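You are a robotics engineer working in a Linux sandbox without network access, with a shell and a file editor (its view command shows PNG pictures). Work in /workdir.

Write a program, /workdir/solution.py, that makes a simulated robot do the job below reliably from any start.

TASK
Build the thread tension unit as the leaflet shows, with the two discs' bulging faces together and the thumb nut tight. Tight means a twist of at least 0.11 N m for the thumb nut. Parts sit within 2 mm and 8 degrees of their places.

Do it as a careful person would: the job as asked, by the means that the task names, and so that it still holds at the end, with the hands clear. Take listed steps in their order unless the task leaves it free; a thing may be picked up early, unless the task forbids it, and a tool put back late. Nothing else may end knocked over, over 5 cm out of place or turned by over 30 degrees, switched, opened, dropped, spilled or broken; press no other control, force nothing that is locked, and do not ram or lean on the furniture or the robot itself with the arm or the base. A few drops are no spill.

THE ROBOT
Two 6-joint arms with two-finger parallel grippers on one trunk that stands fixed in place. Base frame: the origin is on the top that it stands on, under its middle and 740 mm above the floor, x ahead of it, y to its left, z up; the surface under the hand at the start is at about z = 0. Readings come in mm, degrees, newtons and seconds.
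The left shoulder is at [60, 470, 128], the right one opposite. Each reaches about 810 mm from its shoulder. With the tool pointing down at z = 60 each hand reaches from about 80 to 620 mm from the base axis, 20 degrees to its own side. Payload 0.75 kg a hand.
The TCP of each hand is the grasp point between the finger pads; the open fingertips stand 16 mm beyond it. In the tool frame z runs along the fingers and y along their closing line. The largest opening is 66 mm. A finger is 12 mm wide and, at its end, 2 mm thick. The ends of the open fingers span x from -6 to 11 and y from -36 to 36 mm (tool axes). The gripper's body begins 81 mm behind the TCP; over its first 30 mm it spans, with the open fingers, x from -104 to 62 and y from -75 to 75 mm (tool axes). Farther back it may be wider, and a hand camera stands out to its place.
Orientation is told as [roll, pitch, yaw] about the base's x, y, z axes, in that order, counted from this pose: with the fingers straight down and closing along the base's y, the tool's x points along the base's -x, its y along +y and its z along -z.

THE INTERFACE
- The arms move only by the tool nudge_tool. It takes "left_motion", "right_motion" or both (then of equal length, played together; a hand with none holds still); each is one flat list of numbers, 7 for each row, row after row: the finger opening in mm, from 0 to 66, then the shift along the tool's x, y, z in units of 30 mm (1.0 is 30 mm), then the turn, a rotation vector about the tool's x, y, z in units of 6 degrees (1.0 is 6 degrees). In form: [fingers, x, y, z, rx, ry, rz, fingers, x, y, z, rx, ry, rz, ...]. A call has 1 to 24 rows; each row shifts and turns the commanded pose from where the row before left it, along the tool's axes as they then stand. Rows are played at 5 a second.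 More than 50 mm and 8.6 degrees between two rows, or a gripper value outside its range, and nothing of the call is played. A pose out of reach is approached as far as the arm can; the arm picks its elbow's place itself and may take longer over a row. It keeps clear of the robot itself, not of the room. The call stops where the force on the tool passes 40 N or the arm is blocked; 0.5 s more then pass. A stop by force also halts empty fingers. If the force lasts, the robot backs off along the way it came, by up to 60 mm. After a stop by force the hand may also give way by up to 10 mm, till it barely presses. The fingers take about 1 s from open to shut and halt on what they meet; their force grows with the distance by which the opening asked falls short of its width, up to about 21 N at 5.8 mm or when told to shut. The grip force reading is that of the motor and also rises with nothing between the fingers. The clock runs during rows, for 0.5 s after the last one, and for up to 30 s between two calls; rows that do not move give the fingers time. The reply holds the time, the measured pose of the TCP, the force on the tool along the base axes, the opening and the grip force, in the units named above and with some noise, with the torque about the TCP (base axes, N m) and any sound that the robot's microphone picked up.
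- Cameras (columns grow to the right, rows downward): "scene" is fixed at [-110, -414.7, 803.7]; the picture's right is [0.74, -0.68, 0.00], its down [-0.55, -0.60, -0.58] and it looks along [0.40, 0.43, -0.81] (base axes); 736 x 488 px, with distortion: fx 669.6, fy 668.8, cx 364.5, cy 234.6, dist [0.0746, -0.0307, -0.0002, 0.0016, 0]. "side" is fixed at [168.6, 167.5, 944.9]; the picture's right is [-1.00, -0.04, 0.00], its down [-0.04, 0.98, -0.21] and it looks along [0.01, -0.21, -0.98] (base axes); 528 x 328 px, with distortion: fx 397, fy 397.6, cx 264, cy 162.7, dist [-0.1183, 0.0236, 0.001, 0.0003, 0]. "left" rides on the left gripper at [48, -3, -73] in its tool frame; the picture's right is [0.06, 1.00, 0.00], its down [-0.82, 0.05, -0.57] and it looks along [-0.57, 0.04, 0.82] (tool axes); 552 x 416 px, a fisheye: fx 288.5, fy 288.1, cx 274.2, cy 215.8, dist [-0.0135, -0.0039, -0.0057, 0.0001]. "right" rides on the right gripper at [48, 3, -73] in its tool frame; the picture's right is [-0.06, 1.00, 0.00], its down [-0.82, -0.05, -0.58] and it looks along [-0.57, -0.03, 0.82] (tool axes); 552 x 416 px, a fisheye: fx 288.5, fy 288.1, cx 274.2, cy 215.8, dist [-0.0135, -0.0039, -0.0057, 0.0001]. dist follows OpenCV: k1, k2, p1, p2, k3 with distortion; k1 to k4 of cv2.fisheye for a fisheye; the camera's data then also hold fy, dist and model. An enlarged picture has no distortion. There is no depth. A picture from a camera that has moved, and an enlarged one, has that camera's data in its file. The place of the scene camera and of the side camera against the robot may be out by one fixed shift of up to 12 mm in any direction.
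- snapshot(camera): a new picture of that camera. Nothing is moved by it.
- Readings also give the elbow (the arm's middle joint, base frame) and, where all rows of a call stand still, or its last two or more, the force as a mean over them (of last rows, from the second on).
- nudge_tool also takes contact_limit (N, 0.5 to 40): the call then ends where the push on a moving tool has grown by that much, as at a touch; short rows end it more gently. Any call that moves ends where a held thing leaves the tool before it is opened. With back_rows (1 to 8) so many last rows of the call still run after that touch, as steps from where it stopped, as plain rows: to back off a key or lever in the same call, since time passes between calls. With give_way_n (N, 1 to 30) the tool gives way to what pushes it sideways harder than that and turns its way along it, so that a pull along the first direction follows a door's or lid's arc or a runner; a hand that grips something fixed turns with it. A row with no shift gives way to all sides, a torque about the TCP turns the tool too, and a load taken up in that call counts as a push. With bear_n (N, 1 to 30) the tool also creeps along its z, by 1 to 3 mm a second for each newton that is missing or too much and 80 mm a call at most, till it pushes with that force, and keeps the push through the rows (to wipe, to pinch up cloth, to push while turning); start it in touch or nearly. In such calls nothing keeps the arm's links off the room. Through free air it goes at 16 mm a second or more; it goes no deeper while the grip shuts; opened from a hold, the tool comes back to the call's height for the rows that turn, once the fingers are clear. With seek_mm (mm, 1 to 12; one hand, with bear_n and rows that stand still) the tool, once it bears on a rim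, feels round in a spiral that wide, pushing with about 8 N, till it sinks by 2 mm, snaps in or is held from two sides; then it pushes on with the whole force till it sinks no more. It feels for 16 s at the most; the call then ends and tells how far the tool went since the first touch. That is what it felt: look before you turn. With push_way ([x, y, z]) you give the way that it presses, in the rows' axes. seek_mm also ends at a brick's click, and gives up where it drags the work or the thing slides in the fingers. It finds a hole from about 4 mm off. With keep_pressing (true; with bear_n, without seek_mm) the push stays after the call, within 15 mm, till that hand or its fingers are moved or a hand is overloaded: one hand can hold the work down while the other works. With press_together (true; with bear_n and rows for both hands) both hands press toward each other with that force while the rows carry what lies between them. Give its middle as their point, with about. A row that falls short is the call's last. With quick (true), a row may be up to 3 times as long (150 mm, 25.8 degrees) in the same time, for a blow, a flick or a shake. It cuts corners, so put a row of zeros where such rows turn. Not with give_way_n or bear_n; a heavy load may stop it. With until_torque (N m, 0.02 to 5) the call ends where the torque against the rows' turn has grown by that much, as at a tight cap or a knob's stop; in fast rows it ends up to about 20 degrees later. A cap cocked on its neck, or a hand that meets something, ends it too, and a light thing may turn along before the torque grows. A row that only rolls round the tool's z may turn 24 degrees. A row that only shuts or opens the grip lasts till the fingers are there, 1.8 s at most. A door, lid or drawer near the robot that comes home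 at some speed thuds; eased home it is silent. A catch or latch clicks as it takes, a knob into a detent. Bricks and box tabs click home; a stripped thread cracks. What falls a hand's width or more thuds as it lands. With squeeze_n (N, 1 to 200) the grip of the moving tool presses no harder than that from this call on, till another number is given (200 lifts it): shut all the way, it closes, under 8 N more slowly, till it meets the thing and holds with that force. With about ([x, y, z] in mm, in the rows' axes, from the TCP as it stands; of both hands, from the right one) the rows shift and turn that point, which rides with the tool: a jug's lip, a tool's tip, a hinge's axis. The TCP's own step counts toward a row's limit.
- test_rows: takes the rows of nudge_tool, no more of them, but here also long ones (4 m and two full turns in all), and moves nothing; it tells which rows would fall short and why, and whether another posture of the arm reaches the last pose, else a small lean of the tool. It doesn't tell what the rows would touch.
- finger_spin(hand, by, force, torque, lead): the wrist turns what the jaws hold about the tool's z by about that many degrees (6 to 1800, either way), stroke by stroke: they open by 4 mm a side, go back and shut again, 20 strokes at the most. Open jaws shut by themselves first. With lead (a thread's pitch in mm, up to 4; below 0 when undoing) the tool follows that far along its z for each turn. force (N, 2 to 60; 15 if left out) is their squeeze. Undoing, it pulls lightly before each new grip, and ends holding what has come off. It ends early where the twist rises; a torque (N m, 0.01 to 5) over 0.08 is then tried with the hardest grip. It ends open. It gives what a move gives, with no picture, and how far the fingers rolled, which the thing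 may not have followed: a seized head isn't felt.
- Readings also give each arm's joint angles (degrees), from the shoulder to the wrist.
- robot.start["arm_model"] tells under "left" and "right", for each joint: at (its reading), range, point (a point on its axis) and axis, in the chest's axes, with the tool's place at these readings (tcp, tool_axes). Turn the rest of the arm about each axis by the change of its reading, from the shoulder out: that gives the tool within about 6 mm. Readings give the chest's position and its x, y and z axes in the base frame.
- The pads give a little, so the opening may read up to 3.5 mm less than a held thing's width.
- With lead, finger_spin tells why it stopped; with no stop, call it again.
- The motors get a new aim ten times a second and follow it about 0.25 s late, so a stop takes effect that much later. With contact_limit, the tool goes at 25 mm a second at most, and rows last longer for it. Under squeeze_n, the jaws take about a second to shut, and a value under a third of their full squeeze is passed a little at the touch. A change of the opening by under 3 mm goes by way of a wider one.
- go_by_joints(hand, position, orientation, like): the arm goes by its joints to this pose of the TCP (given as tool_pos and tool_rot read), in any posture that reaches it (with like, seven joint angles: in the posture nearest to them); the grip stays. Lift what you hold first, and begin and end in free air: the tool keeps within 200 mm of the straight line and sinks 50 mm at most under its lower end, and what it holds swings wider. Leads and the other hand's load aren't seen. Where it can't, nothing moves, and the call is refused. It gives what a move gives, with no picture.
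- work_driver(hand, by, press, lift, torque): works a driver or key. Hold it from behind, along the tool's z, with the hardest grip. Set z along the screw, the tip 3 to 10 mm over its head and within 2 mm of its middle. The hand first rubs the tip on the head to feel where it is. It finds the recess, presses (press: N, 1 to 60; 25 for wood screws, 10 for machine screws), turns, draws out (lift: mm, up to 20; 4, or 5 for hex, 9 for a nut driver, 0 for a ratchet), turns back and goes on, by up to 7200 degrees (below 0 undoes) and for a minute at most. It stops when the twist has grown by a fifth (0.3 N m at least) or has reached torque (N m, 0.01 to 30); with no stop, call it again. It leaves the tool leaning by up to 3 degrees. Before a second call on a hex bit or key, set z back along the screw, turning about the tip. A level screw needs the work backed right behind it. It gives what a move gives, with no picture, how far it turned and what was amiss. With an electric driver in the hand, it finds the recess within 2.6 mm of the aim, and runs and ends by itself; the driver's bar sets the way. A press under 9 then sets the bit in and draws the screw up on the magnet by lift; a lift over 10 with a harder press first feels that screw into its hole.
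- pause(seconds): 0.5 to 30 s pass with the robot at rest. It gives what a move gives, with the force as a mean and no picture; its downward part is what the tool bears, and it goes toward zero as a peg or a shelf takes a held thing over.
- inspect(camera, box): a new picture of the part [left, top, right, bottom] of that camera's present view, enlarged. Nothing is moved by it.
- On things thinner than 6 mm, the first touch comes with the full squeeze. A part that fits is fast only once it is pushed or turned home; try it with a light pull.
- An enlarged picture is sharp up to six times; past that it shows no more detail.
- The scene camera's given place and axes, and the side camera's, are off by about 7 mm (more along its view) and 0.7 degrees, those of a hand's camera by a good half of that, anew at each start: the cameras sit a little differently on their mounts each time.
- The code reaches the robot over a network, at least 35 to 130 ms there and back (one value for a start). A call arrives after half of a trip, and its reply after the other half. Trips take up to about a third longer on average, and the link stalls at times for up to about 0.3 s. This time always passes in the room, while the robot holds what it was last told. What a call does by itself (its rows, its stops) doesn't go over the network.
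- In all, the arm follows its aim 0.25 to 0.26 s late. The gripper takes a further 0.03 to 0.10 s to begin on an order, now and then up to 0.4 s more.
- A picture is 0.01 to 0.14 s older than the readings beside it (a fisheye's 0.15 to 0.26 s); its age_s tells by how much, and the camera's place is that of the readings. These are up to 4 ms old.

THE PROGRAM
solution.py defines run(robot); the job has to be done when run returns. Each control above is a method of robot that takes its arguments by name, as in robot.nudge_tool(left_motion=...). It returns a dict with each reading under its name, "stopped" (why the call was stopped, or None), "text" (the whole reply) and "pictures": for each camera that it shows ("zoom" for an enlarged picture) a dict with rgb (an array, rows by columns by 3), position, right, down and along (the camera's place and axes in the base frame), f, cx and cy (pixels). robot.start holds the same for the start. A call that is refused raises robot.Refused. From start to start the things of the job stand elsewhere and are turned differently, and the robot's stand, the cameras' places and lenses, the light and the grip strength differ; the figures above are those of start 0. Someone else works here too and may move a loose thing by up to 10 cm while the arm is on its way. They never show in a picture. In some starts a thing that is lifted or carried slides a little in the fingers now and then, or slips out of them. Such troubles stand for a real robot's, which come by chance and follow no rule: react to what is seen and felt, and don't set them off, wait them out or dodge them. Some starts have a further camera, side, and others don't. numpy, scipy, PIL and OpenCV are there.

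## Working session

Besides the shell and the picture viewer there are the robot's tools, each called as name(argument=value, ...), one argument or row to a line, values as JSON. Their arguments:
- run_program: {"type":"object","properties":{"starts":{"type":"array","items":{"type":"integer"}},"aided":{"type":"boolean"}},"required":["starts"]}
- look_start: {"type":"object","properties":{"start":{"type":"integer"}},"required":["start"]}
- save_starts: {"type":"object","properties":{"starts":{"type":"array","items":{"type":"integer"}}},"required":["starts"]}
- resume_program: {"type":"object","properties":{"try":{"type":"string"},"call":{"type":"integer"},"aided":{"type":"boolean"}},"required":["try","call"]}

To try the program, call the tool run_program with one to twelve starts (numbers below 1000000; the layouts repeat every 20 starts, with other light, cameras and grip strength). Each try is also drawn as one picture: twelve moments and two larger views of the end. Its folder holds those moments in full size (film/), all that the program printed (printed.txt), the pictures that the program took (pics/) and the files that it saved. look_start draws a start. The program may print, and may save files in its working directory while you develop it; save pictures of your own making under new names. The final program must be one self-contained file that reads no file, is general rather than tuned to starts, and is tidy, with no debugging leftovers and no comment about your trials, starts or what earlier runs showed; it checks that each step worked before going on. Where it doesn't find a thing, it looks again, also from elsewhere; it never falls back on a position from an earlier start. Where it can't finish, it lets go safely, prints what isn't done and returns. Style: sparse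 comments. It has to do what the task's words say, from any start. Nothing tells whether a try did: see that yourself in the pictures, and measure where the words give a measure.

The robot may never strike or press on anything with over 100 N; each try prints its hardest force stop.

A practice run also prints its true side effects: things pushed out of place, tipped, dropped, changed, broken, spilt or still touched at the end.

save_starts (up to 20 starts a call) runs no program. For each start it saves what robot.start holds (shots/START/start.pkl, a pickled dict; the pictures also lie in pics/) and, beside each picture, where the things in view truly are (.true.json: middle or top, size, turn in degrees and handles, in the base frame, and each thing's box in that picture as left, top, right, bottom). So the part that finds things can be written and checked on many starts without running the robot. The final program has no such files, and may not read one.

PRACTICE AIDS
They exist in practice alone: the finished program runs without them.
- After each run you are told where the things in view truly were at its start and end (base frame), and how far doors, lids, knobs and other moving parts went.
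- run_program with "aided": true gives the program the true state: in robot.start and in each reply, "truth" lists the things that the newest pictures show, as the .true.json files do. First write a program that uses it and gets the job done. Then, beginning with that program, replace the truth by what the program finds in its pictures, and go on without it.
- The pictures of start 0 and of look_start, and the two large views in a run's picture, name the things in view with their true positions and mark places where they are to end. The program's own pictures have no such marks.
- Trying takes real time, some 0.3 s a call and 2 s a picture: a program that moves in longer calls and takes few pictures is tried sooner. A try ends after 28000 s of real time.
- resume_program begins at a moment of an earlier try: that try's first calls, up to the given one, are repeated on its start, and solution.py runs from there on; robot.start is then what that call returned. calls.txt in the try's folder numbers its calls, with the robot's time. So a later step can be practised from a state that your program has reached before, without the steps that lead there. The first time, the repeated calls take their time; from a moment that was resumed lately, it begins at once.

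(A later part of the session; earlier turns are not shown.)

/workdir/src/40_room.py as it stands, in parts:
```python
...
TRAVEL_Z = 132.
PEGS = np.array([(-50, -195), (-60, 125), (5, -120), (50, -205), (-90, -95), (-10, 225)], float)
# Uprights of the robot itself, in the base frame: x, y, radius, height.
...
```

```bash
cd /workdir; ls runs | tail -4; for d in runs/018*; do echo $d; grep -v "^    \|^$" $d/printed.txt | cut -c1-150; done
```

```text
018_start1
018_start12
018_start3
018_start5
runs/018_start1
board 0.9254237288135593 [319.49  74.67  12.37]
lower disc t 6.5 call 8 at [ -50. -195.   19.]
   plan right roll 0 lean 18 True room 52
upper disc t 42.0 call 30 at [-60. 125.  19.]
   plan left roll 15 lean -0 True room 22
NOT SEEN SEATED upper disc
spring cup t 93.8 call 64 at [   5. -120.   16.]
   plan left roll 0 lean 10 True room 24
spring t 124.7 call 84 at [84. 50. 11.]
   plan left roll 30 lean -0 True room 23
NOT SEEN SEATED spring
stop washer t 155.4 call 103 at [  50. -205.   19.]
   plan right roll 0 lean 18 True room 61
dial t 188.7 call 123 at [ -4. 120.  11.]
   plan left roll 0 lean -0 True room 24
thumb nut t 232.9 call 148 at [ 149. -203.   11.]
   plan right roll 45 lean 10 False room 20
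   plan left roll 60 lean -0 True room 23
   nut [ 0.35  2.7  83.58] stiff False miss [-1.09 -2.23  4.37]
   nut [ 1.45  3.02 82.65] stiff False miss [ 0.41 -0.29  3.6 ]
   nut [ 1.47  3.51 82.19] stiff False miss [-0.16 -0.11  2.96]
   nut [ 3.73  5.36 81.5 ] stiff False miss [-1.33 -0.87  2.54]
   nut [ 4.6   6.34 80.78] stiff False miss [0.16 0.01 3.56]
   nut [ 4.52  6.46 80.11] stiff False miss [-0.21  0.42  2.13]
   tighten [ 4.54  6.86 79.8 ] [np.float64(0.06), np.float64(-0.02), np.float64(0.04)] None
   tighten [ 6.55  9.71 79.87] [np.float64(0.02), np.float64(0.08), np.float64(0.07)] None
   tighten [ 8.7  12.3  83.01] [np.float64(0.06), np.float64(0.09), np.float64(0.07)] None
   tighten [ 9.72 14.36 79.24] [np.float64(0.05), np.float64(-0.01), np.float64(0.01)] None
   tighten [ 9.64 14.73 79.22] [np.float64(0.04), np.float64(0.03), np.float64(0.01)] None
   tighten [ 9.88 15.11 80.63] [np.float64(0.04), np.float64(0.07), np.float64(0.05)] None
   tighten [ 9.48 15.49 80.54] [np.float64(0.04), np.float64(0.05), np.float64(0.04)] None
   tighten [ 9.11 16.67 80.26] [np.float64(0.07), np.float64(0.03), np.float64(0.04)] None
   tighten [ 9.17 17.1  80.07] [np.float64(0.05), np.float64(0.05), np.float64(0.07)] None
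   tighten [ 8.17 17.58 79.78] [np.float64(0.1), np.float64(0.18), np.float64(0.27)] None
thumb nut tightened with 0.12 N m
done 7 pics 77 real 855
runs/018_start12
done 0 pics 0 real 0
Traceback (most recent call last):
  File "solution.py", line 1053, in run
  File "solution.py", line 984, in build
  File "solution.py", line 711, in park
  File "solution.py", line 507, in move
  File "solution.py", line 457, in joints_for
  File "solution.py", line 403, in solve
<run_path>.Trouble: a pose is out of reach
runs/018_start3
board 0.8443708609271523 [270.51 -34.29  11.42]
lower disc t 3.7 call 8 at [ -50. -195.   19.]
   plan right roll 0 lean -0 True room 44
upper disc t 32.6 call 28 at [-60. 125.  19.]
   plan left roll 0 lean 10 True room 43
spring cup t 72.5 call 56 at [   5. -120.   16.]
   plan right roll 0 lean -0 True room 27
spring t 104.7 call 75 at [-106.    7.   11.]
   plan right roll 0 lean -0 True room 23
stop washer t 133.4 call 94 at [  50. -205.   19.]
   plan right roll 0 lean -0 True room 60
dial t 162.6 call 114 at [ 85. -28.  11.]
   plan right roll -30 lean -0 True room 22
thumb nut t 188.0 call 132 at [  91. -111.   11.]
   plan right roll 0 lean -0 True room 24
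   nut [-2.88  0.42 83.49] stiff False miss [ 2.01 -1.1   9.34]
   nut [-3.    0.53 82.7 ] stiff False miss [ 1.79 -1.68  2.13]
   nut [-2.22 -0.86 81.74] stiff False miss [ 1.03 -0.15  2.49]
   nut [-0.01 -1.73 81.16] stiff False miss [ 0.06 -1.21  1.77]
   nut [-0.25 -2.35 81.03] stiff False miss [ 1.57 -0.17  2.8 ]
   nut [-0.21 -2.18 79.96] stiff False miss [ 1.19 -1.78  3.67]
   tighten [-0.22 -2.68 80.02] [np.float64(0.04), np.float64(0.06), np.float64(0.01)] None
   tighten [ 0.54 -3.49 79.82] [np.float64(0.03), np.float64(0.04), np.float64(0.0)] None
   tighten [ 0.45 -3.75 79.61] [np.float64(0.06), np.float64(0.04), np.float64(0.01)] None
   tighten [ 1.56 -4.49 79.22] [np.float64(0.04), np.float64(0.02), np.float64(0.04)] None
   tighten [ 1.78 -5.85 79.1 ] [np.float64(0.1), np.float64(0.03), np.float64(0.01)] None
   tighten [ 3.76 -9.11 78.52] [np.float64(0.05), np.float64(0.0), np.float64(0.02)] None
   tighten [ 3.92 -9.2  78.57] [np.float64(0.03), np.float64(0.03), np.float64(0.04)] None
   tighten [ 4.02 -9.36 78.51] [np.float64(0.01), np.float64(0.03), np.float64(0.02)] None
   tighten [  3.94 -10.12  78.09] [np.float64(0.0), np.float64(0.03), np.float64(0.06)] None
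   tighten [  4.37 -10.15  77.76] [np.float64(0.05), np.float64(0.03), np.float64(0.12)] None
thumb nut tightened with 0.05 N m
done 7 pics 74 real 774
runs/018_start5
board 0.9021739130434783 [269.08  26.69  -1.24]
lower disc t 6.3 call 8 at [ -50. -195.   19.]
   plan right roll 0 lean -0 True room 44
upper disc t 37.4 call 29 at [-60. 125.  19.]
   plan left roll 0 lean -0 True room 26
spring cup t 78.7 call 55 at [   5. -120.   16.]
   plan right roll 0 lean -0 True room 27
NOT SEEN SEATED spring cup
spring t 115.2 call 76 at [ 98. -12.  11.]
   plan right roll 30 lean 10 True room 22
NOT SEEN SEATED spring
stop washer t 145.8 call 96 at [  50. -205.   19.]
   plan right roll 0 lean -0 True room 62
dial t 173.3 call 114 at [133.  91.  11.]
   plan left roll -45 lean -0 True room 29
thumb nut t 212.5 call 137 at [-49. 196.  11.]
   plan left roll 0 lean -0 True room 70
again: the thumb nut could not be lined up with the stud
thumb nut t 258.4 call 169 at [ 17. -16.  33.]
again: no hand can get at the thumb nut
thumb nut t 258.4 call 175 at [ 17. -16.  33.]
again: no hand can get at the thumb nut
done 6 pics 71 real 404
```

```bash
cd /workdir
sed -i 's/(-90, -95), (-10, 225)/(-77, -117), (0, 197)/' src/40_room.py; sed -i "s/print('\\\\n'\*30+' '\*1500); //" dev/xj.py
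sed -n '/^thumb nut t/,$p' runs/018_start3/printed.txt | cut -c1-140 | head -62;  sed -n '/^thumb nut t/,$p' runs/018_start5/printed.txt | cut -c1-140 | head -14; grep -h "tips \[.*\] [01]\.[0-9]*$" runs/018*/printed.txt; grep -h is_seated runs/018*/printed.txt
```

```text
thumb nut t 188.0 call 132 at [  91. -111.   11.]
   plan right roll 0 lean -0 True room 24
    land [-2.1   1.1   1.59]
    sight 0.42 n46 shift [ 2.86 -8.3  -2.73] [-1.9  -0.45 -3.19] sd [1.19 1.5  1.15 0.35 0.45 0.37]
    fit#52 pick 0.58 at [  90.08 -112.3    14.6 ] d [-1.26 -2.05  3.6 ] tilt 0.1
    land [ 0.93 -0.74 -0.13]
    slide miss [-1.49 -1.51 -2.8 ] op 16.6
    land [ 1.48 -1.17 -1.89]
    sight 0.31 n36 shift [ 2.35 -7.93 -2.9 ] [-1.31 -0.32 -3.11] sd [1.33 1.46 1.23 0.19 0.4  0.36]
    fit#54 align 0.62 at [-2.98 -0.13 98.1 ] d [-3.97  0.53 -3.83] tilt 0.8
    holder True [-3.78 -0.21] 0.2 z -1.73 [-1.31 -0.34 -3.11]
    land [-0.42 -0.22 -0.52]
    fit#55 align 0.65 at [-0.62 -0.26 91.92] d [-0.27  0.03 -0.35] tilt 0.4
    holder True [-3.92 -0.19] 0.2 z -1.59 [-1.31 -0.36 -3.11]
    land [ 0.02 -0.6  -0.93]
    fit#56 align 0.62 at [-0.15 -0.66 91.92] d [0.   0.03 0.03] tilt 0.4
    holder True [-4.34 -0.1 ] 0.2 z -1.43 [-1.31 -0.39 -3.11]
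    land [-0.73  1.02  0.95]
    land [ 0.28 -0.47 -0.45]
    fit#57 align 0.65 at [ 0.03 -0.48 92.1 ] d [-0.2  -0.02 -0.26] tilt 0.5
    holder True [-4.6   0.05] 0.1 z -1.47 [-1.31 -0.42 -3.11]
    dip 7.1 tips [ 6.82  0.24 99.05]
    fit#58 screw_down 0.69 at [ 1.73  0.36 83.49] d [ 1.73  0.36 -1.82] tilt 0.2
   nut [-2.88  0.42 83.49] stiff False miss [ 2.01 -1.1   9.34]
    land [ 0.35 -0.14  0.04]
    fit#59 screw_down 0.68 at [-0.13  0.12 82.7 ] d [-0.13  0.12 -0.09] tilt 0.0
   nut [-3.    0.53 82.7 ] stiff False miss [ 1.79 -1.68  2.13]
    land [-0.52 -0.27  0.83]
    fit#60 screw_down 0.72 at [ 0.78 -1.39 81.74] d [ 0.78 -1.39 -0.26] tilt 0.1
   nut [-2.22 -0.86 81.74] stiff False miss [ 1.03 -0.15  2.49]
    land [ 1.02 -1.15  1.69]
    land [-0.09 -0.56  0.49]
    fit#61 screw_down 0.72 at [ 2.21 -0.87 81.16] d [ 2.21 -0.87  0.12] tilt 0.1
   nut [-0.01 -1.73 81.16] stiff False miss [ 0.06 -1.21  1.77]
    land [0.   0.22 1.57]
    land [-0.08 -2.28 -3.43]
    land [-0.1   0.72  2.17]
    land [ 0.71 -0.08  1.07]
    fit#62 screw_down 0.67 at [-0.24 -0.62 81.03] d [-0.24 -0.62  0.57] tilt 0.2
   nut [-0.25 -2.35 81.03] stiff False miss [ 1.57 -0.17  2.8 ]
    land [ 0.15 -0.26  0.5 ]
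    fit#63 screw_down 0.68 at [ 0.04  0.17 79.96] d [ 0.04  0.17 -0.37] tilt 0.2
   nut [-0.21 -2.18 79.96] stiff False miss [ 1.19 -1.78  3.67]
    land [ 0.6  -0.38  0.87]
    fit#64 tighten 0.65 at [-0.01 -0.5  80.02] d [-0.01 -0.5   0.06] tilt 0.1
   tighten [-0.22 -2.68 80.02] [np.float64(0.04), np.float64(0.06), np.float64(0.01)] None
    land [-0.38 -0.22  0.11]
    fit#65 tighten 0.67 at [ 0.76 -0.81 79.82] d [ 0.76 -0.81 -0.19] tilt 0.2
   tighten [ 0.54 -3.49 79.82] [np.float64(0.03), np.float64(0.04), np.float64(0.0)] None
    land [-0.02 -1.92 -1.79]
    land [-0.74  0.38  2.11]
    land [-0.04  0.68  0.91]
    fit#66 tighten 0.62 at [-0.09 -0.26 79.61] d [-0.09 -0.26 -0.21] tilt 0.2
   tighten [ 0.45 -3.75 79.61] [np.float64(0.06), np.float64(0.04), np.float64(0.01)] None
    land [-0.04 -0.18 -0.18]
    fit#67 tighten 0.67 at [ 1.11 -0.75 79.22] d [ 1.11 -0.75 -0.4 ] tilt 0.3
   tighten [ 1.56 -4.49 79.22] [np.float64(0.04), np.float64(0.02), np.float64(0.04)] None
    land [-1.04 -0.76  0.42]
    land [-0.24 -0.05  0.72]
    fit#68 tighten 0.66 at [ 0.22 -1.36 79.1 ] d [ 0.22 -1.36 -0.11] tilt 0.1
   tighten [ 1.78 -5.85 79.1 ] [np.float64(0.1), np.float64(0.03), np.float64(0.01)] None
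    land [-0.05 -0.2   0.03]
thumb nut t 212.5 call 137 at [-49. 196.  11.]
   plan left roll 0 lean -0 True room 70
    land [ 0.9  -1.66  1.48]
    sight 0.28 n51 shift [-1.93  0.29 -1.13] [-0.95 -2.44  2.87] sd [0.75 1.49 0.98 0.19 0.32 0.25]
    fit#48 pick 0.63 at [-48.86 193.93   7.96] d [ 0.51 -1.68 -3.04] tilt 0.1
    land [-0.34  1.44  0.21]
    land [-0.14  1.34  0.81]
    land [-0.64  0.44 -1.09]
    land [-0.54 -0.36 -0.29]
    slide miss [ 0.2 -0.9  0.9] op 16.6
    land [ 0.68  0.95 -5.94]
    sight 0.47 n83 shift [-2.71  0.39 -0.53] [-0.7  -2.22  3.38] sd [1.11 1.3  0.46 0.12 0.3  0.14]
    fit#50 align 0.65 at [  0.64   1.82 100.74] d [0.84 0.46 2.07] tilt 0.5
    holder True [-0.26  0.  ] 0.1 z -0.70 [-0.67 -2.17  3.38]
    tips [ 4.37 -4.46 11.7 ] 0.74
    tips [ 4.69 -0.97 20.82] 0.59
    tips [ 4.73 -0.98 20.7 ] 0.70
    tips [ 0.31 -0.43 14.23] 0.92
    tips [ 0.57  0.84 14.06] 0.93
    tips [ 3.68 -1.17 14.3 ] 0.76
    tips [ 1.9  -0.99 18.72] 0.91
    fit#13 is_seated 0.83 at [-0.89 -1.44 48.38] d [-0.89 -1.44  2.38] tilt 0.4
    fit#25 is_seated 0.49 at [-1.04  1.13 52.78] d [-1.04  1.13  3.78] tilt 0.1
    fit#32 is_seated 0.56 at [ 0.02  1.68 51.48] d [ 0.02  1.68 -0.22] tilt 0.0
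    fit#38 is_seated 0.46 at [-1.66  0.55 58.35] d [-1.66  0.55  4.35] tilt 0.1
    fit#45 is_seated 0.91 at [-0.88 -0.89 72.54] d [-0.88 -0.89  0.54] tilt 0.0
    fit#52 is_seated 0.73 at [-0.38  0.98 66.13] d [-0.38  0.98  0.13] tilt 0.1
    fit#13 is_seated 0.96 at [-0.01 -0.68 46.41] d [-0.01 -0.68  0.41] tilt 0.0
    fit#24 is_seated 0.94 at [-0.36 -0.26 49.17] d [-0.36 -0.26  0.17] tilt 0.4
    fit#30 is_seated 0.49 at [-1.39 -1.61 52.6 ] d [-1.39 -1.61  0.9 ] tilt 0.0
    fit#36 is_seated 0.48 at [-2.31  0.07 56.68] d [-2.31  0.07  2.68] tilt 0.1
    fit#43 is_seated 0.82 at [-0.57 -0.66 72.28] d [-0.57 -0.66  0.28] tilt 0.0
    fit#50 is_seated 0.76 at [-0.44 -0.82 66.22] d [-0.44 -0.82  0.22] tilt 0.1
    fit#13 is_seated 0.97 at [ 0.4   0.12 46.79] d [0.4  0.12 0.79] tilt 0.2
    fit#21 is_seated 0.93 at [-0.41  0.45 49.65] d [-0.41  0.45  0.65] tilt 0.2
    fit#27 is_seated 0.56 at [-2.08 -3.54 55.43] d [-2.08 -3.54  3.73] tilt 0.0
    fit#33 is_seated 0.74 at [ 0.01 -0.39 50.7 ] d [ 0.01 -0.39 -3.3 ] tilt 0.1
    fit#39 is_seated 0.89 at [-0.46 -0.43 72.07] d [-0.46 -0.43  0.07] tilt 0.0
    fit#46 is_seated 0.71 at [-0.74  1.2  66.7 ] d [-0.74  1.2   0.7 ] tilt 0.1
```

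```bash
cd /workdir && wc -l src/*.py dev/*.py && ls runs | tail -20
```

```text
   360 src/10_views.py
   181 src/20_arm.py
    55 src/30_parts.py
    57 src/40_room.py
    26 src/50_search.py
   309 src/60_job.py
    25 dev/base0.py
     5 dev/build.py
    23 dev/kin0.py
    12 dev/mont.py
    12 dev/plot.py
   998 dev/sol.py
     7 dev/t1.py
    12 dev/t10.py
    10 dev/t11.py
    11 dev/t12.py
     8 dev/t13.py
    19 dev/t14.py
    11 dev/t2.py
    38 dev/t3.py
    13 dev/t4.py
     8 dev/t5.py
     9 dev/t6.py
    71 dev/t7.py
     4 dev/t8.py
    42 dev/t9.py
    37 dev/t9b.py
    29 dev/u.py
    57 dev/v0.py
   100 dev/v1.py
    88 dev/x1.py
    89 dev/x2.py
    12 dev/x3.py
    23 dev/x4.py
    21 dev/x5.py
    24 dev/x6.py
    13 dev/xh.py
    55 dev/xj.py
    18 dev/xs.py
  2892 total
003_start3
004_start0
004_start7
005_start3
006_start3
007_start3
008_start3
009_start0
010_start0
011_start0
012_start0
013_start0
014_start0
015_start0
016_start0
017_start0
018_start1
018_start12
018_start3
018_start5
```

```bash
cd /workdir && cat src/10_views.py
```

```text
"""Builds the thread tension unit.

Places are in the board frame (mm): origin on the table under the stud, axes along the board.
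The hand cameras measure where the hands truly are in that frame.
"""
import copy
from collections import namedtuple

import cv2
import numpy as np
from scipy.ndimage import gaussian_filter1d

EX, EY, UP = np.eye(3)
TOOL_DOWN = np.diag([-1., 1., -1.])

MAT_Z, MAT_CENTRE, MAT_HALF, BOARD_HALF = 11., np.array([25., 0.]), (146., 316.), (150., 320.)
BLOCK_HALF, BLOCK_Z, BLOCK_BEVEL = (32., 42.), (12., 33.), 1.3
FLANGE_R, FLANGE_Z, STUD_R, STUD_TOP = 14., 46., 3., 90.
TIPS = np.array([3.7, 0., 16.])


class Trouble(Exception):
    """A step did not work."""


def norm(v):
    return np.linalg.norm(v, axis=-1)


def unit(v):
    return v / (norm(v)[..., None] + 1e-12)


def turn(degrees):
    return cv2.Rodrigues(np.radians(np.asarray(degrees, float)))[0]


def turn_of(R):
    w = np.array([R[2, 1] - R[1, 2], R[0, 2] - R[2, 0], R[1, 0] - R[0, 1]]) / 2
    return unit(w) * np.degrees(np.arctan2(norm(w), (np.trace(R) - 1) / 2))


def turn_between(a, b):
    w = np.cross(a, b)
    return turn(unit(w) * np.degrees(np.arctan2(norm(w), a @ b)))


def heading(v):
    return np.degrees(np.arctan2(v[1], v[0]))


def wrapped(degrees):
    return (degrees + 180) % 360 - 180


def tilt_of(axis):
    return np.degrees(np.arccos(np.clip(axis[2], -1, 1)))


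def orthonormal(M):
    U, _, Vt = np.linalg.svd(M)
    return U @ Vt


def attitude(yaw, lean=0., roll=0.):
    """Fingers down, the camera looking towards yaw; lean swings the fingers that way."""
    return turn(UP * yaw) @ turn(-EY * lean) @ turn(EX * roll) @ TOOL_DOWN


class Pose:
    def __init__(self, p=(0, 0, 0), R=np.eye(3)):
        self.p, self.R = np.array(p, float), R

    def __matmul__(self, other):
        if isinstance(other, Pose):
            return Pose(self @ other.p, self.R @ other.R)
        return other @ self.R.T + self.p

    def inv(self):
        return Pose(-self.R.T @ self.p, self.R.T)

    def moved(self, shift):
        return Pose(self.p + shift, self.R)


# ---------------------------------------------------------------- pictures

def sample(image, uv):
    return cv2.remap(image, uv[..., 0].astype(np.float32), uv[..., 1].astype(np.float32),
                     cv2.INTER_LINEAR, borderMode=cv2.BORDER_REPLICATE)


def chroma(colour):
    c = np.log(np.maximum(colour, 0) + 6.)
    return np.stack([c[..., 0] - c[..., 1], c[..., 2] - c[..., 1]], -1)


def greenest(image):
    px = cv2.GaussianBlur(image, (0, 0), 2)[::4, ::4].reshape(-1, 3)
    c = chroma(px[(px[:, 1] > 45) & (px.max(1) < 245)])
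    if len(c) < 50:
        return np.zeros(2)
    green = -c.mean(1) - .25 * np.abs(c[:, 0] - c[:, 1])
    mode = np.median(c[green >= np.percentile(green, 92)], 0)
    for _ in range(5):
        near = norm(c - mode)
        mode = np.median(c[near <= max(.05, near.min())], 0)
    return mode


class View:
    def __init__(self, picture):
        self.image = np.asarray(picture["rgb"], np.float32)
        self.size = np.array(self.image.shape[1::-1])
        axes = np.array([picture[k] for k in ("right", "down", "along")], float).T
        self.pose = Pose(picture["position"], orthonormal(axes))
        self.f = np.array([picture["f"], picture.get("fy", picture["f"])], float)
        self.c = np.array([picture["cx"], picture["cy"]], float)
        self.lens, self.k = picture.get("model"), picture.get("dist")
        self.mat = greenest(self.image)

    def seen_from(self, pose):
        other = copy.copy(self)
        other.pose = pose
        return other

    def project(self, X):
        P, k = (X - self.pose.p) @ self.pose.R, self.k
        if self.lens == "fisheye":
            r = norm(P[..., :2]) + 1e-9
            t = np.arctan2(r, P[..., 2])
            s = np.minimum(t, 1.25) ** 2
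            xy = P[..., :2] * (t * (1 + s * (k[0] + s * (k[1] + s * (k[2] + s * k[3])))) / r)[..., None]
        else:
            xy = P[..., :2] / np.maximum(P[..., 2:], 1.)
            if self.lens is not None:
                x, y = xy[..., 0], xy[..., 1]
                s = np.minimum(x * x + y * y, 1.5)
                g = 1 + s * (k[0] + s * (k[1] + s * k[4]))
                xy = np.stack([x * g + 2 * k[2] * x * y + k[3] * (s + 2 * x * x),
                               y * g + k[2] * (s + 2 * y * y) + 2 * k[3] * x * y], -1)
        return xy * self.f + self.c

    def rays(self, uv):
        uv = np.asarray(uv, float).reshape(-1, 1, 2)
        K = np.array([[self.f[0], 0, self.c[0]], [0, self.f[1], self.c[1]], [0, 0, 1]])
        if self.lens is None:
            xy = (uv - self.c) / self.f
        else:
            undistort = cv2.fisheye.undistortPoints if self.lens == "fisheye" else cv2.undistortPoints
            xy = undistort(uv, K, np.array(self.k, float))
        return unit(np.c_[xy[:, 0], np.ones(len(xy))] @ self.pose.R.T)

    def on_plane(self, uv, z):
        d = self.rays(uv)
        return self.pose.p + d * ((z - self.pose.p[2]) / np.minimum(d[:, 2], -.02))[:, None]

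    def shows(self, uv, margin=4):
        inside = np.all((uv > margin) & (uv < self.size - 1 - margin), -1)
        if self.lens == "fisheye":
            inside &= norm(uv - self.c) < self.f[0] * .93
        return inside

    def off_mat(self, colour):
        return norm(chroma(colour) - self.mat)


# ---------------------------------------------------------------- fitting outlines to edges

# Points of a model's outline with their tangents and outward directions, and how to find their edge.
Curve = namedtuple("Curve", "X T O finder weight", defaults=(1.,))
Fit = namedtuple("Fit", "pose share count sd")


def line(a, b, n, outward, finder, weight=1.):
    a, b = np.asarray(a, float), np.asarray(b, float)
    X = a + (b - a) * ((np.arange(n) + .5) / n)[:, None]
    return Curve(X, np.tile(unit(b - a), (n, 1)), np.tile(outward, (n, 1)), finder, weight)


def circle(r, z, n, finder, weight=1., eye=EX, span=(0., 180.)):
    """Those of a circle's n points that lie within span (degrees) of the side that faces the eye."""
    a = (np.arange(n) + .5) * 360 / n - 180
    a = np.radians(heading(eye) + a[(np.abs(a) >= span[0]) & (np.abs(a) <= span[1])])
    O = np.c_[np.cos(a), np.sin(a), np.zeros(len(a))]
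    return Curve(O * r + UP * z, np.cross(UP, O), O, finder, weight)


def profiles(image, uv, n, reach, width):
    s = np.arange(-reach, reach + .01, .5)
    P = uv[:, None] + n[:, None] * s[None, :, None]
    t = np.c_[-n[:, 1], n[:, 0]][:, None]
    return s, sum(sample(image, P + k * t) for k in range(-width, width + 1)) / (2 * width + 1)


def edge(test=None):
    """A finder of the strongest near edge whose inner and outer colours pass the test."""
    def finder(view, uv, n, reach):
        s, colours = profiles(view.image, uv, n, reach + 4, 2)
        G = 2 * norm(gaussian_filter1d(colours, 2, axis=1, order=1))
        s, a, b, c = s[8:-8], G[:, 7:-9], G[:, 8:-8], G[:, 9:-7]
        score = np.sqrt(b) * ((b > a) & (b >= c) & (b > 1.5)) * np.exp(-.5 * (s / (.6 * reach)) ** 2)
        if test is not None:
            smooth = gaussian_filter1d(colours, 1.5, axis=1)
            score = score * test(view, smooth[:, 2:-14], smooth[:, 14:-2])
        i, k = np.arange(len(uv)), score.argmax(1)
        a, b, c = a[i, k], b[i, k], c[i, k]
        return s[k] + .25 * (a - c) / np.minimum(a - 2 * b + c, -1e-6), score[i, k] > 0
    return finder


def leaves_mat(view, inner, outer):
    d = view.off_mat(inner)
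    return (d < .1) & (view.off_mat(outer) > d + .04) & (outer[..., 0] > inner[..., 0] + 8) & (inner[..., 1] > 40)


def leaves_block(view, inner, outer):
    c = chroma(inner) - view.mat
    return (view.off_mat(outer) < .09) & (c[..., 1] > .12) & (c[..., 1] - c[..., 0] > .03)


def leaves_finger(view, inner, outer):
    return (outer.sum(-1) > 1.5 * inner.sum(-1)) & (inner.max(-1) < 100)


def block_top_edge(view, uv, n, reach):
    """Finds where the mat's colour sets in, whatever the shading of the block's bevel."""
    if reach > 10:
        return edge(leaves_block)(view, uv, n, reach)
    s, colours = profiles(view.image, uv, n, reach + 6, 3)
    ok = leaves_block(view, colours[:, :6].mean(1), colours[:, -6:].mean(1))
    if ok.sum() < 3:
        return np.zeros(len(uv)), np.zeros(len(uv), bool)
    light = (colours / 255) ** 2.2
    block, mat = unit(np.median(unit(light[ok, :6].mean(1)), 0)), np.median(light[ok, -6:].mean(1), 0)
    G = gaussian_filter1d(light @ (mat - block * (block @ mat)), 2.4, axis=1, order=1)
    i, k = np.arange(len(uv)), G[:, 12:-12].argmax(1) + 12
    a, b, c = G[i, k - 1], G[i, k], G[i, k + 1]
    return s[k] + .25 * (a - c) / np.minimum(a - 2 * b + c, -1e-12), ok & (b >= a) & (b >= c)


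def outline_in(view, curve):
    uv = view.project(curve.X)
    t = unit(view.project(curve.X + .05 * curve.T) - uv)
    n = np.c_[t[:, 1], -t[:, 0]]
    side = ((view.project(curve.X + .05 * curve.O) - uv) * n).sum(1)
    return uv, n * np.where(side < 0, -1, 1)[:, None]


def match_edges(view, curves, reach):
    """For the outline's points in view: the points, their edges' pixels, normals and weights (0: none)."""
    found = [(np.zeros((0, 3)), np.zeros((0, 2)), np.zeros((0, 2)), np.zeros(0))]
    for curve in curves:
        uv, n = outline_in(view, curve)
        seen = view.shows(uv)
        if seen.any():
            uv, n = uv[seen], n[seen]
            off, ok = curve.finder(view, uv, n, reach)
            found.append((curve.X[seen], uv + n * off[:, None], n, ok * curve.weight))
    return [np.concatenate(column) for column in zip(*found)]


def fit_pose(views, model, guess, sd, reaches, pivot=None, start=None):
    """Moves a rigid model till its outline lies on the pictures' edges.

    model(eye, view) gives its curves. sd is the guess's doubt: mm, and degrees about the pivot.
    reaches are the distances (pixels) over which edges are sought, round by round.
    """
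    pivot = guess.p if pivot is None else pivot
    prior = np.diag(1 / np.asarray(sd, float) ** 2)

    def placed(x):
        R = turn(x[3:])
        return Pose(pivot + x[:3] + R @ (guess.p - pivot), R @ guess.R)

    def misfit(x):
        back = placed(x).inv()
        return np.concatenate([((v.seen_from(back @ v.pose).project(X) - U) * N).sum(1)
                               for v, (X, U, N, _) in zip(views, matches)])

    x = np.zeros(6)
    if start is not None:
        x[3:] = turn_of(start.R @ guess.R.T)
        x[:3] = start.p - placed(x).p
    for reach in reaches:
        local = [v.seen_from(placed(x).inv() @ v.pose) for v in views]
        matches = [match_edges(v, model(v.pose.p, v), reach) for v in local]
        weight = np.concatenate([m[3] for m in matches])
        r = misfit(x)
        J = np.stack([misfit(x + .01 * e) - r for e in np.eye(6)], 1) / .01
        for scale in np.maximum(reach * np.array([.5, .3, .2, .15, .15]), .45):
            # Neighbouring points share their errors, so each counts for little.
            w = .15 * weight / (scale ** 2 + r ** 2) / (1 + (r / (3 * scale)) ** 2)
            H = J.T @ (J * w[:, None]) + prior
            step = -np.linalg.solve(H, J.T @ (w * r) + prior @ x)
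            x, r = x + step, r + J @ step
    good = (weight > 0) & (np.abs(r) < 1.)
    return Fit(placed(x), good.sum() / max(len(r), 1), good.sum(), np.sqrt(np.diag(np.linalg.inv(H))))


def mat_outline(eye, view):
    curves = []
    for O, T, across, along in ((EX, EY, *MAT_HALF), (EY, EX, *MAT_HALF[::-1])):
        for sign in (1, -1):
            mid, half = np.r_[MAT_CENTRE, MAT_Z] + sign * O * across, along - 3
            curves.append(line(mid - T * half, mid + T * half, int(half / 3), sign * O, edge(leaves_mat), .6))
    return curves


def block_outline(eye, view):
    curves, b = [], BLOCK_BEVEL
    for k, sign in ((0, 1), (0, -1), (1, 1), (1, -1)):
        O, T = sign * np.eye(3)[k], np.eye(3)[1 - k]
        beyond = (eye @ O - BLOCK_HALF[k]) / (eye[2] - MAT_Z)
        mid = O * (BLOCK_HALF[k] - b) + UP * (BLOCK_Z[0] + b if beyond > 0 else BLOCK_Z[1] - b)
        n = unit(np.cross(T, mid - eye))
        n, half = n * np.sign(n @ O), BLOCK_HALF[1 - k] - 3
        finder, weight = (block_top_edge, 1.) if beyond < .02 else (edge(leaves_block), .3)
        count = int(half * (.4 if view.lens else 1))
        curves.append(line(mid + b * n - T * half, mid + b * n + T * half, count, n, finder, weight))
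    return curves


def board_outline(holder):
    def model(eye, view):
        return mat_outline(eye, view) + [c._replace(X=holder @ c.X, T=c.T @ holder.R.T, O=c.O @ holder.R.T)
                                         for c in block_outline(holder.inv() @ eye, view)]
    return model


def finger_outline(opening):
    """The fingers' ends, from the middle between the tips."""
    curves = []
    for s in (1, -1):
        near, far = np.array([5., s * opening / 2, 0]), np.array([-5., s * opening / 2, 0])
        curves += [line(near - EX, far + EX, 12, -s * EY, edge(leaves_finger)),
                   line(far + [-.5, s * .14, -1.3], far + [-6., s * 1.7, -16], 16, -s * EY, edge(leaves_finger)),
                   line(near + [.4, s * 3.3, -2], near + [2.7, s * 8.9, -14], 16, s * EY + UP, edge(leaves_finger))]
    return curves


def best_shift(view, curves, shifts, contrast):
    """The shift of an outline at which the colours on its two sides differ most as they should."""
    uv, n = (np.concatenate(a) for a in zip(*(outline_in(view, c) for c in curves)))
    at = view.project(np.concatenate([c.X for c in curves]) + shifts[:, None])
    gap = 2. + view.f[0] / 300
    score = contrast(view, sample(view.image, at - gap * n), sample(view.image, at + gap * n))
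    return shifts[(score * view.shows(at)).sum(1).argmax()]


def grid(*axes):
    return np.stack(np.meshgrid(*axes, indexing="ij"), -1).reshape(-1, len(axes))


def find_fingertips(view, opening):
    """The middle between the fingertips, for a view that is posed in the tool's frame."""
    curves, span = finger_outline(opening), np.arange(-12., 12.1, .8)
    shifts = TIPS + grid(span, span, np.arange(-12., 12.1, 1.5)) @ view.pose.R.T
    guess = Pose(best_shift(view, curves, shifts, leaves_finger))
    return fit_pose([view], lambda eye, v: curves, guess, [5, 5, 5, .01, .01, .01], (6, 4, 3, 2))
```

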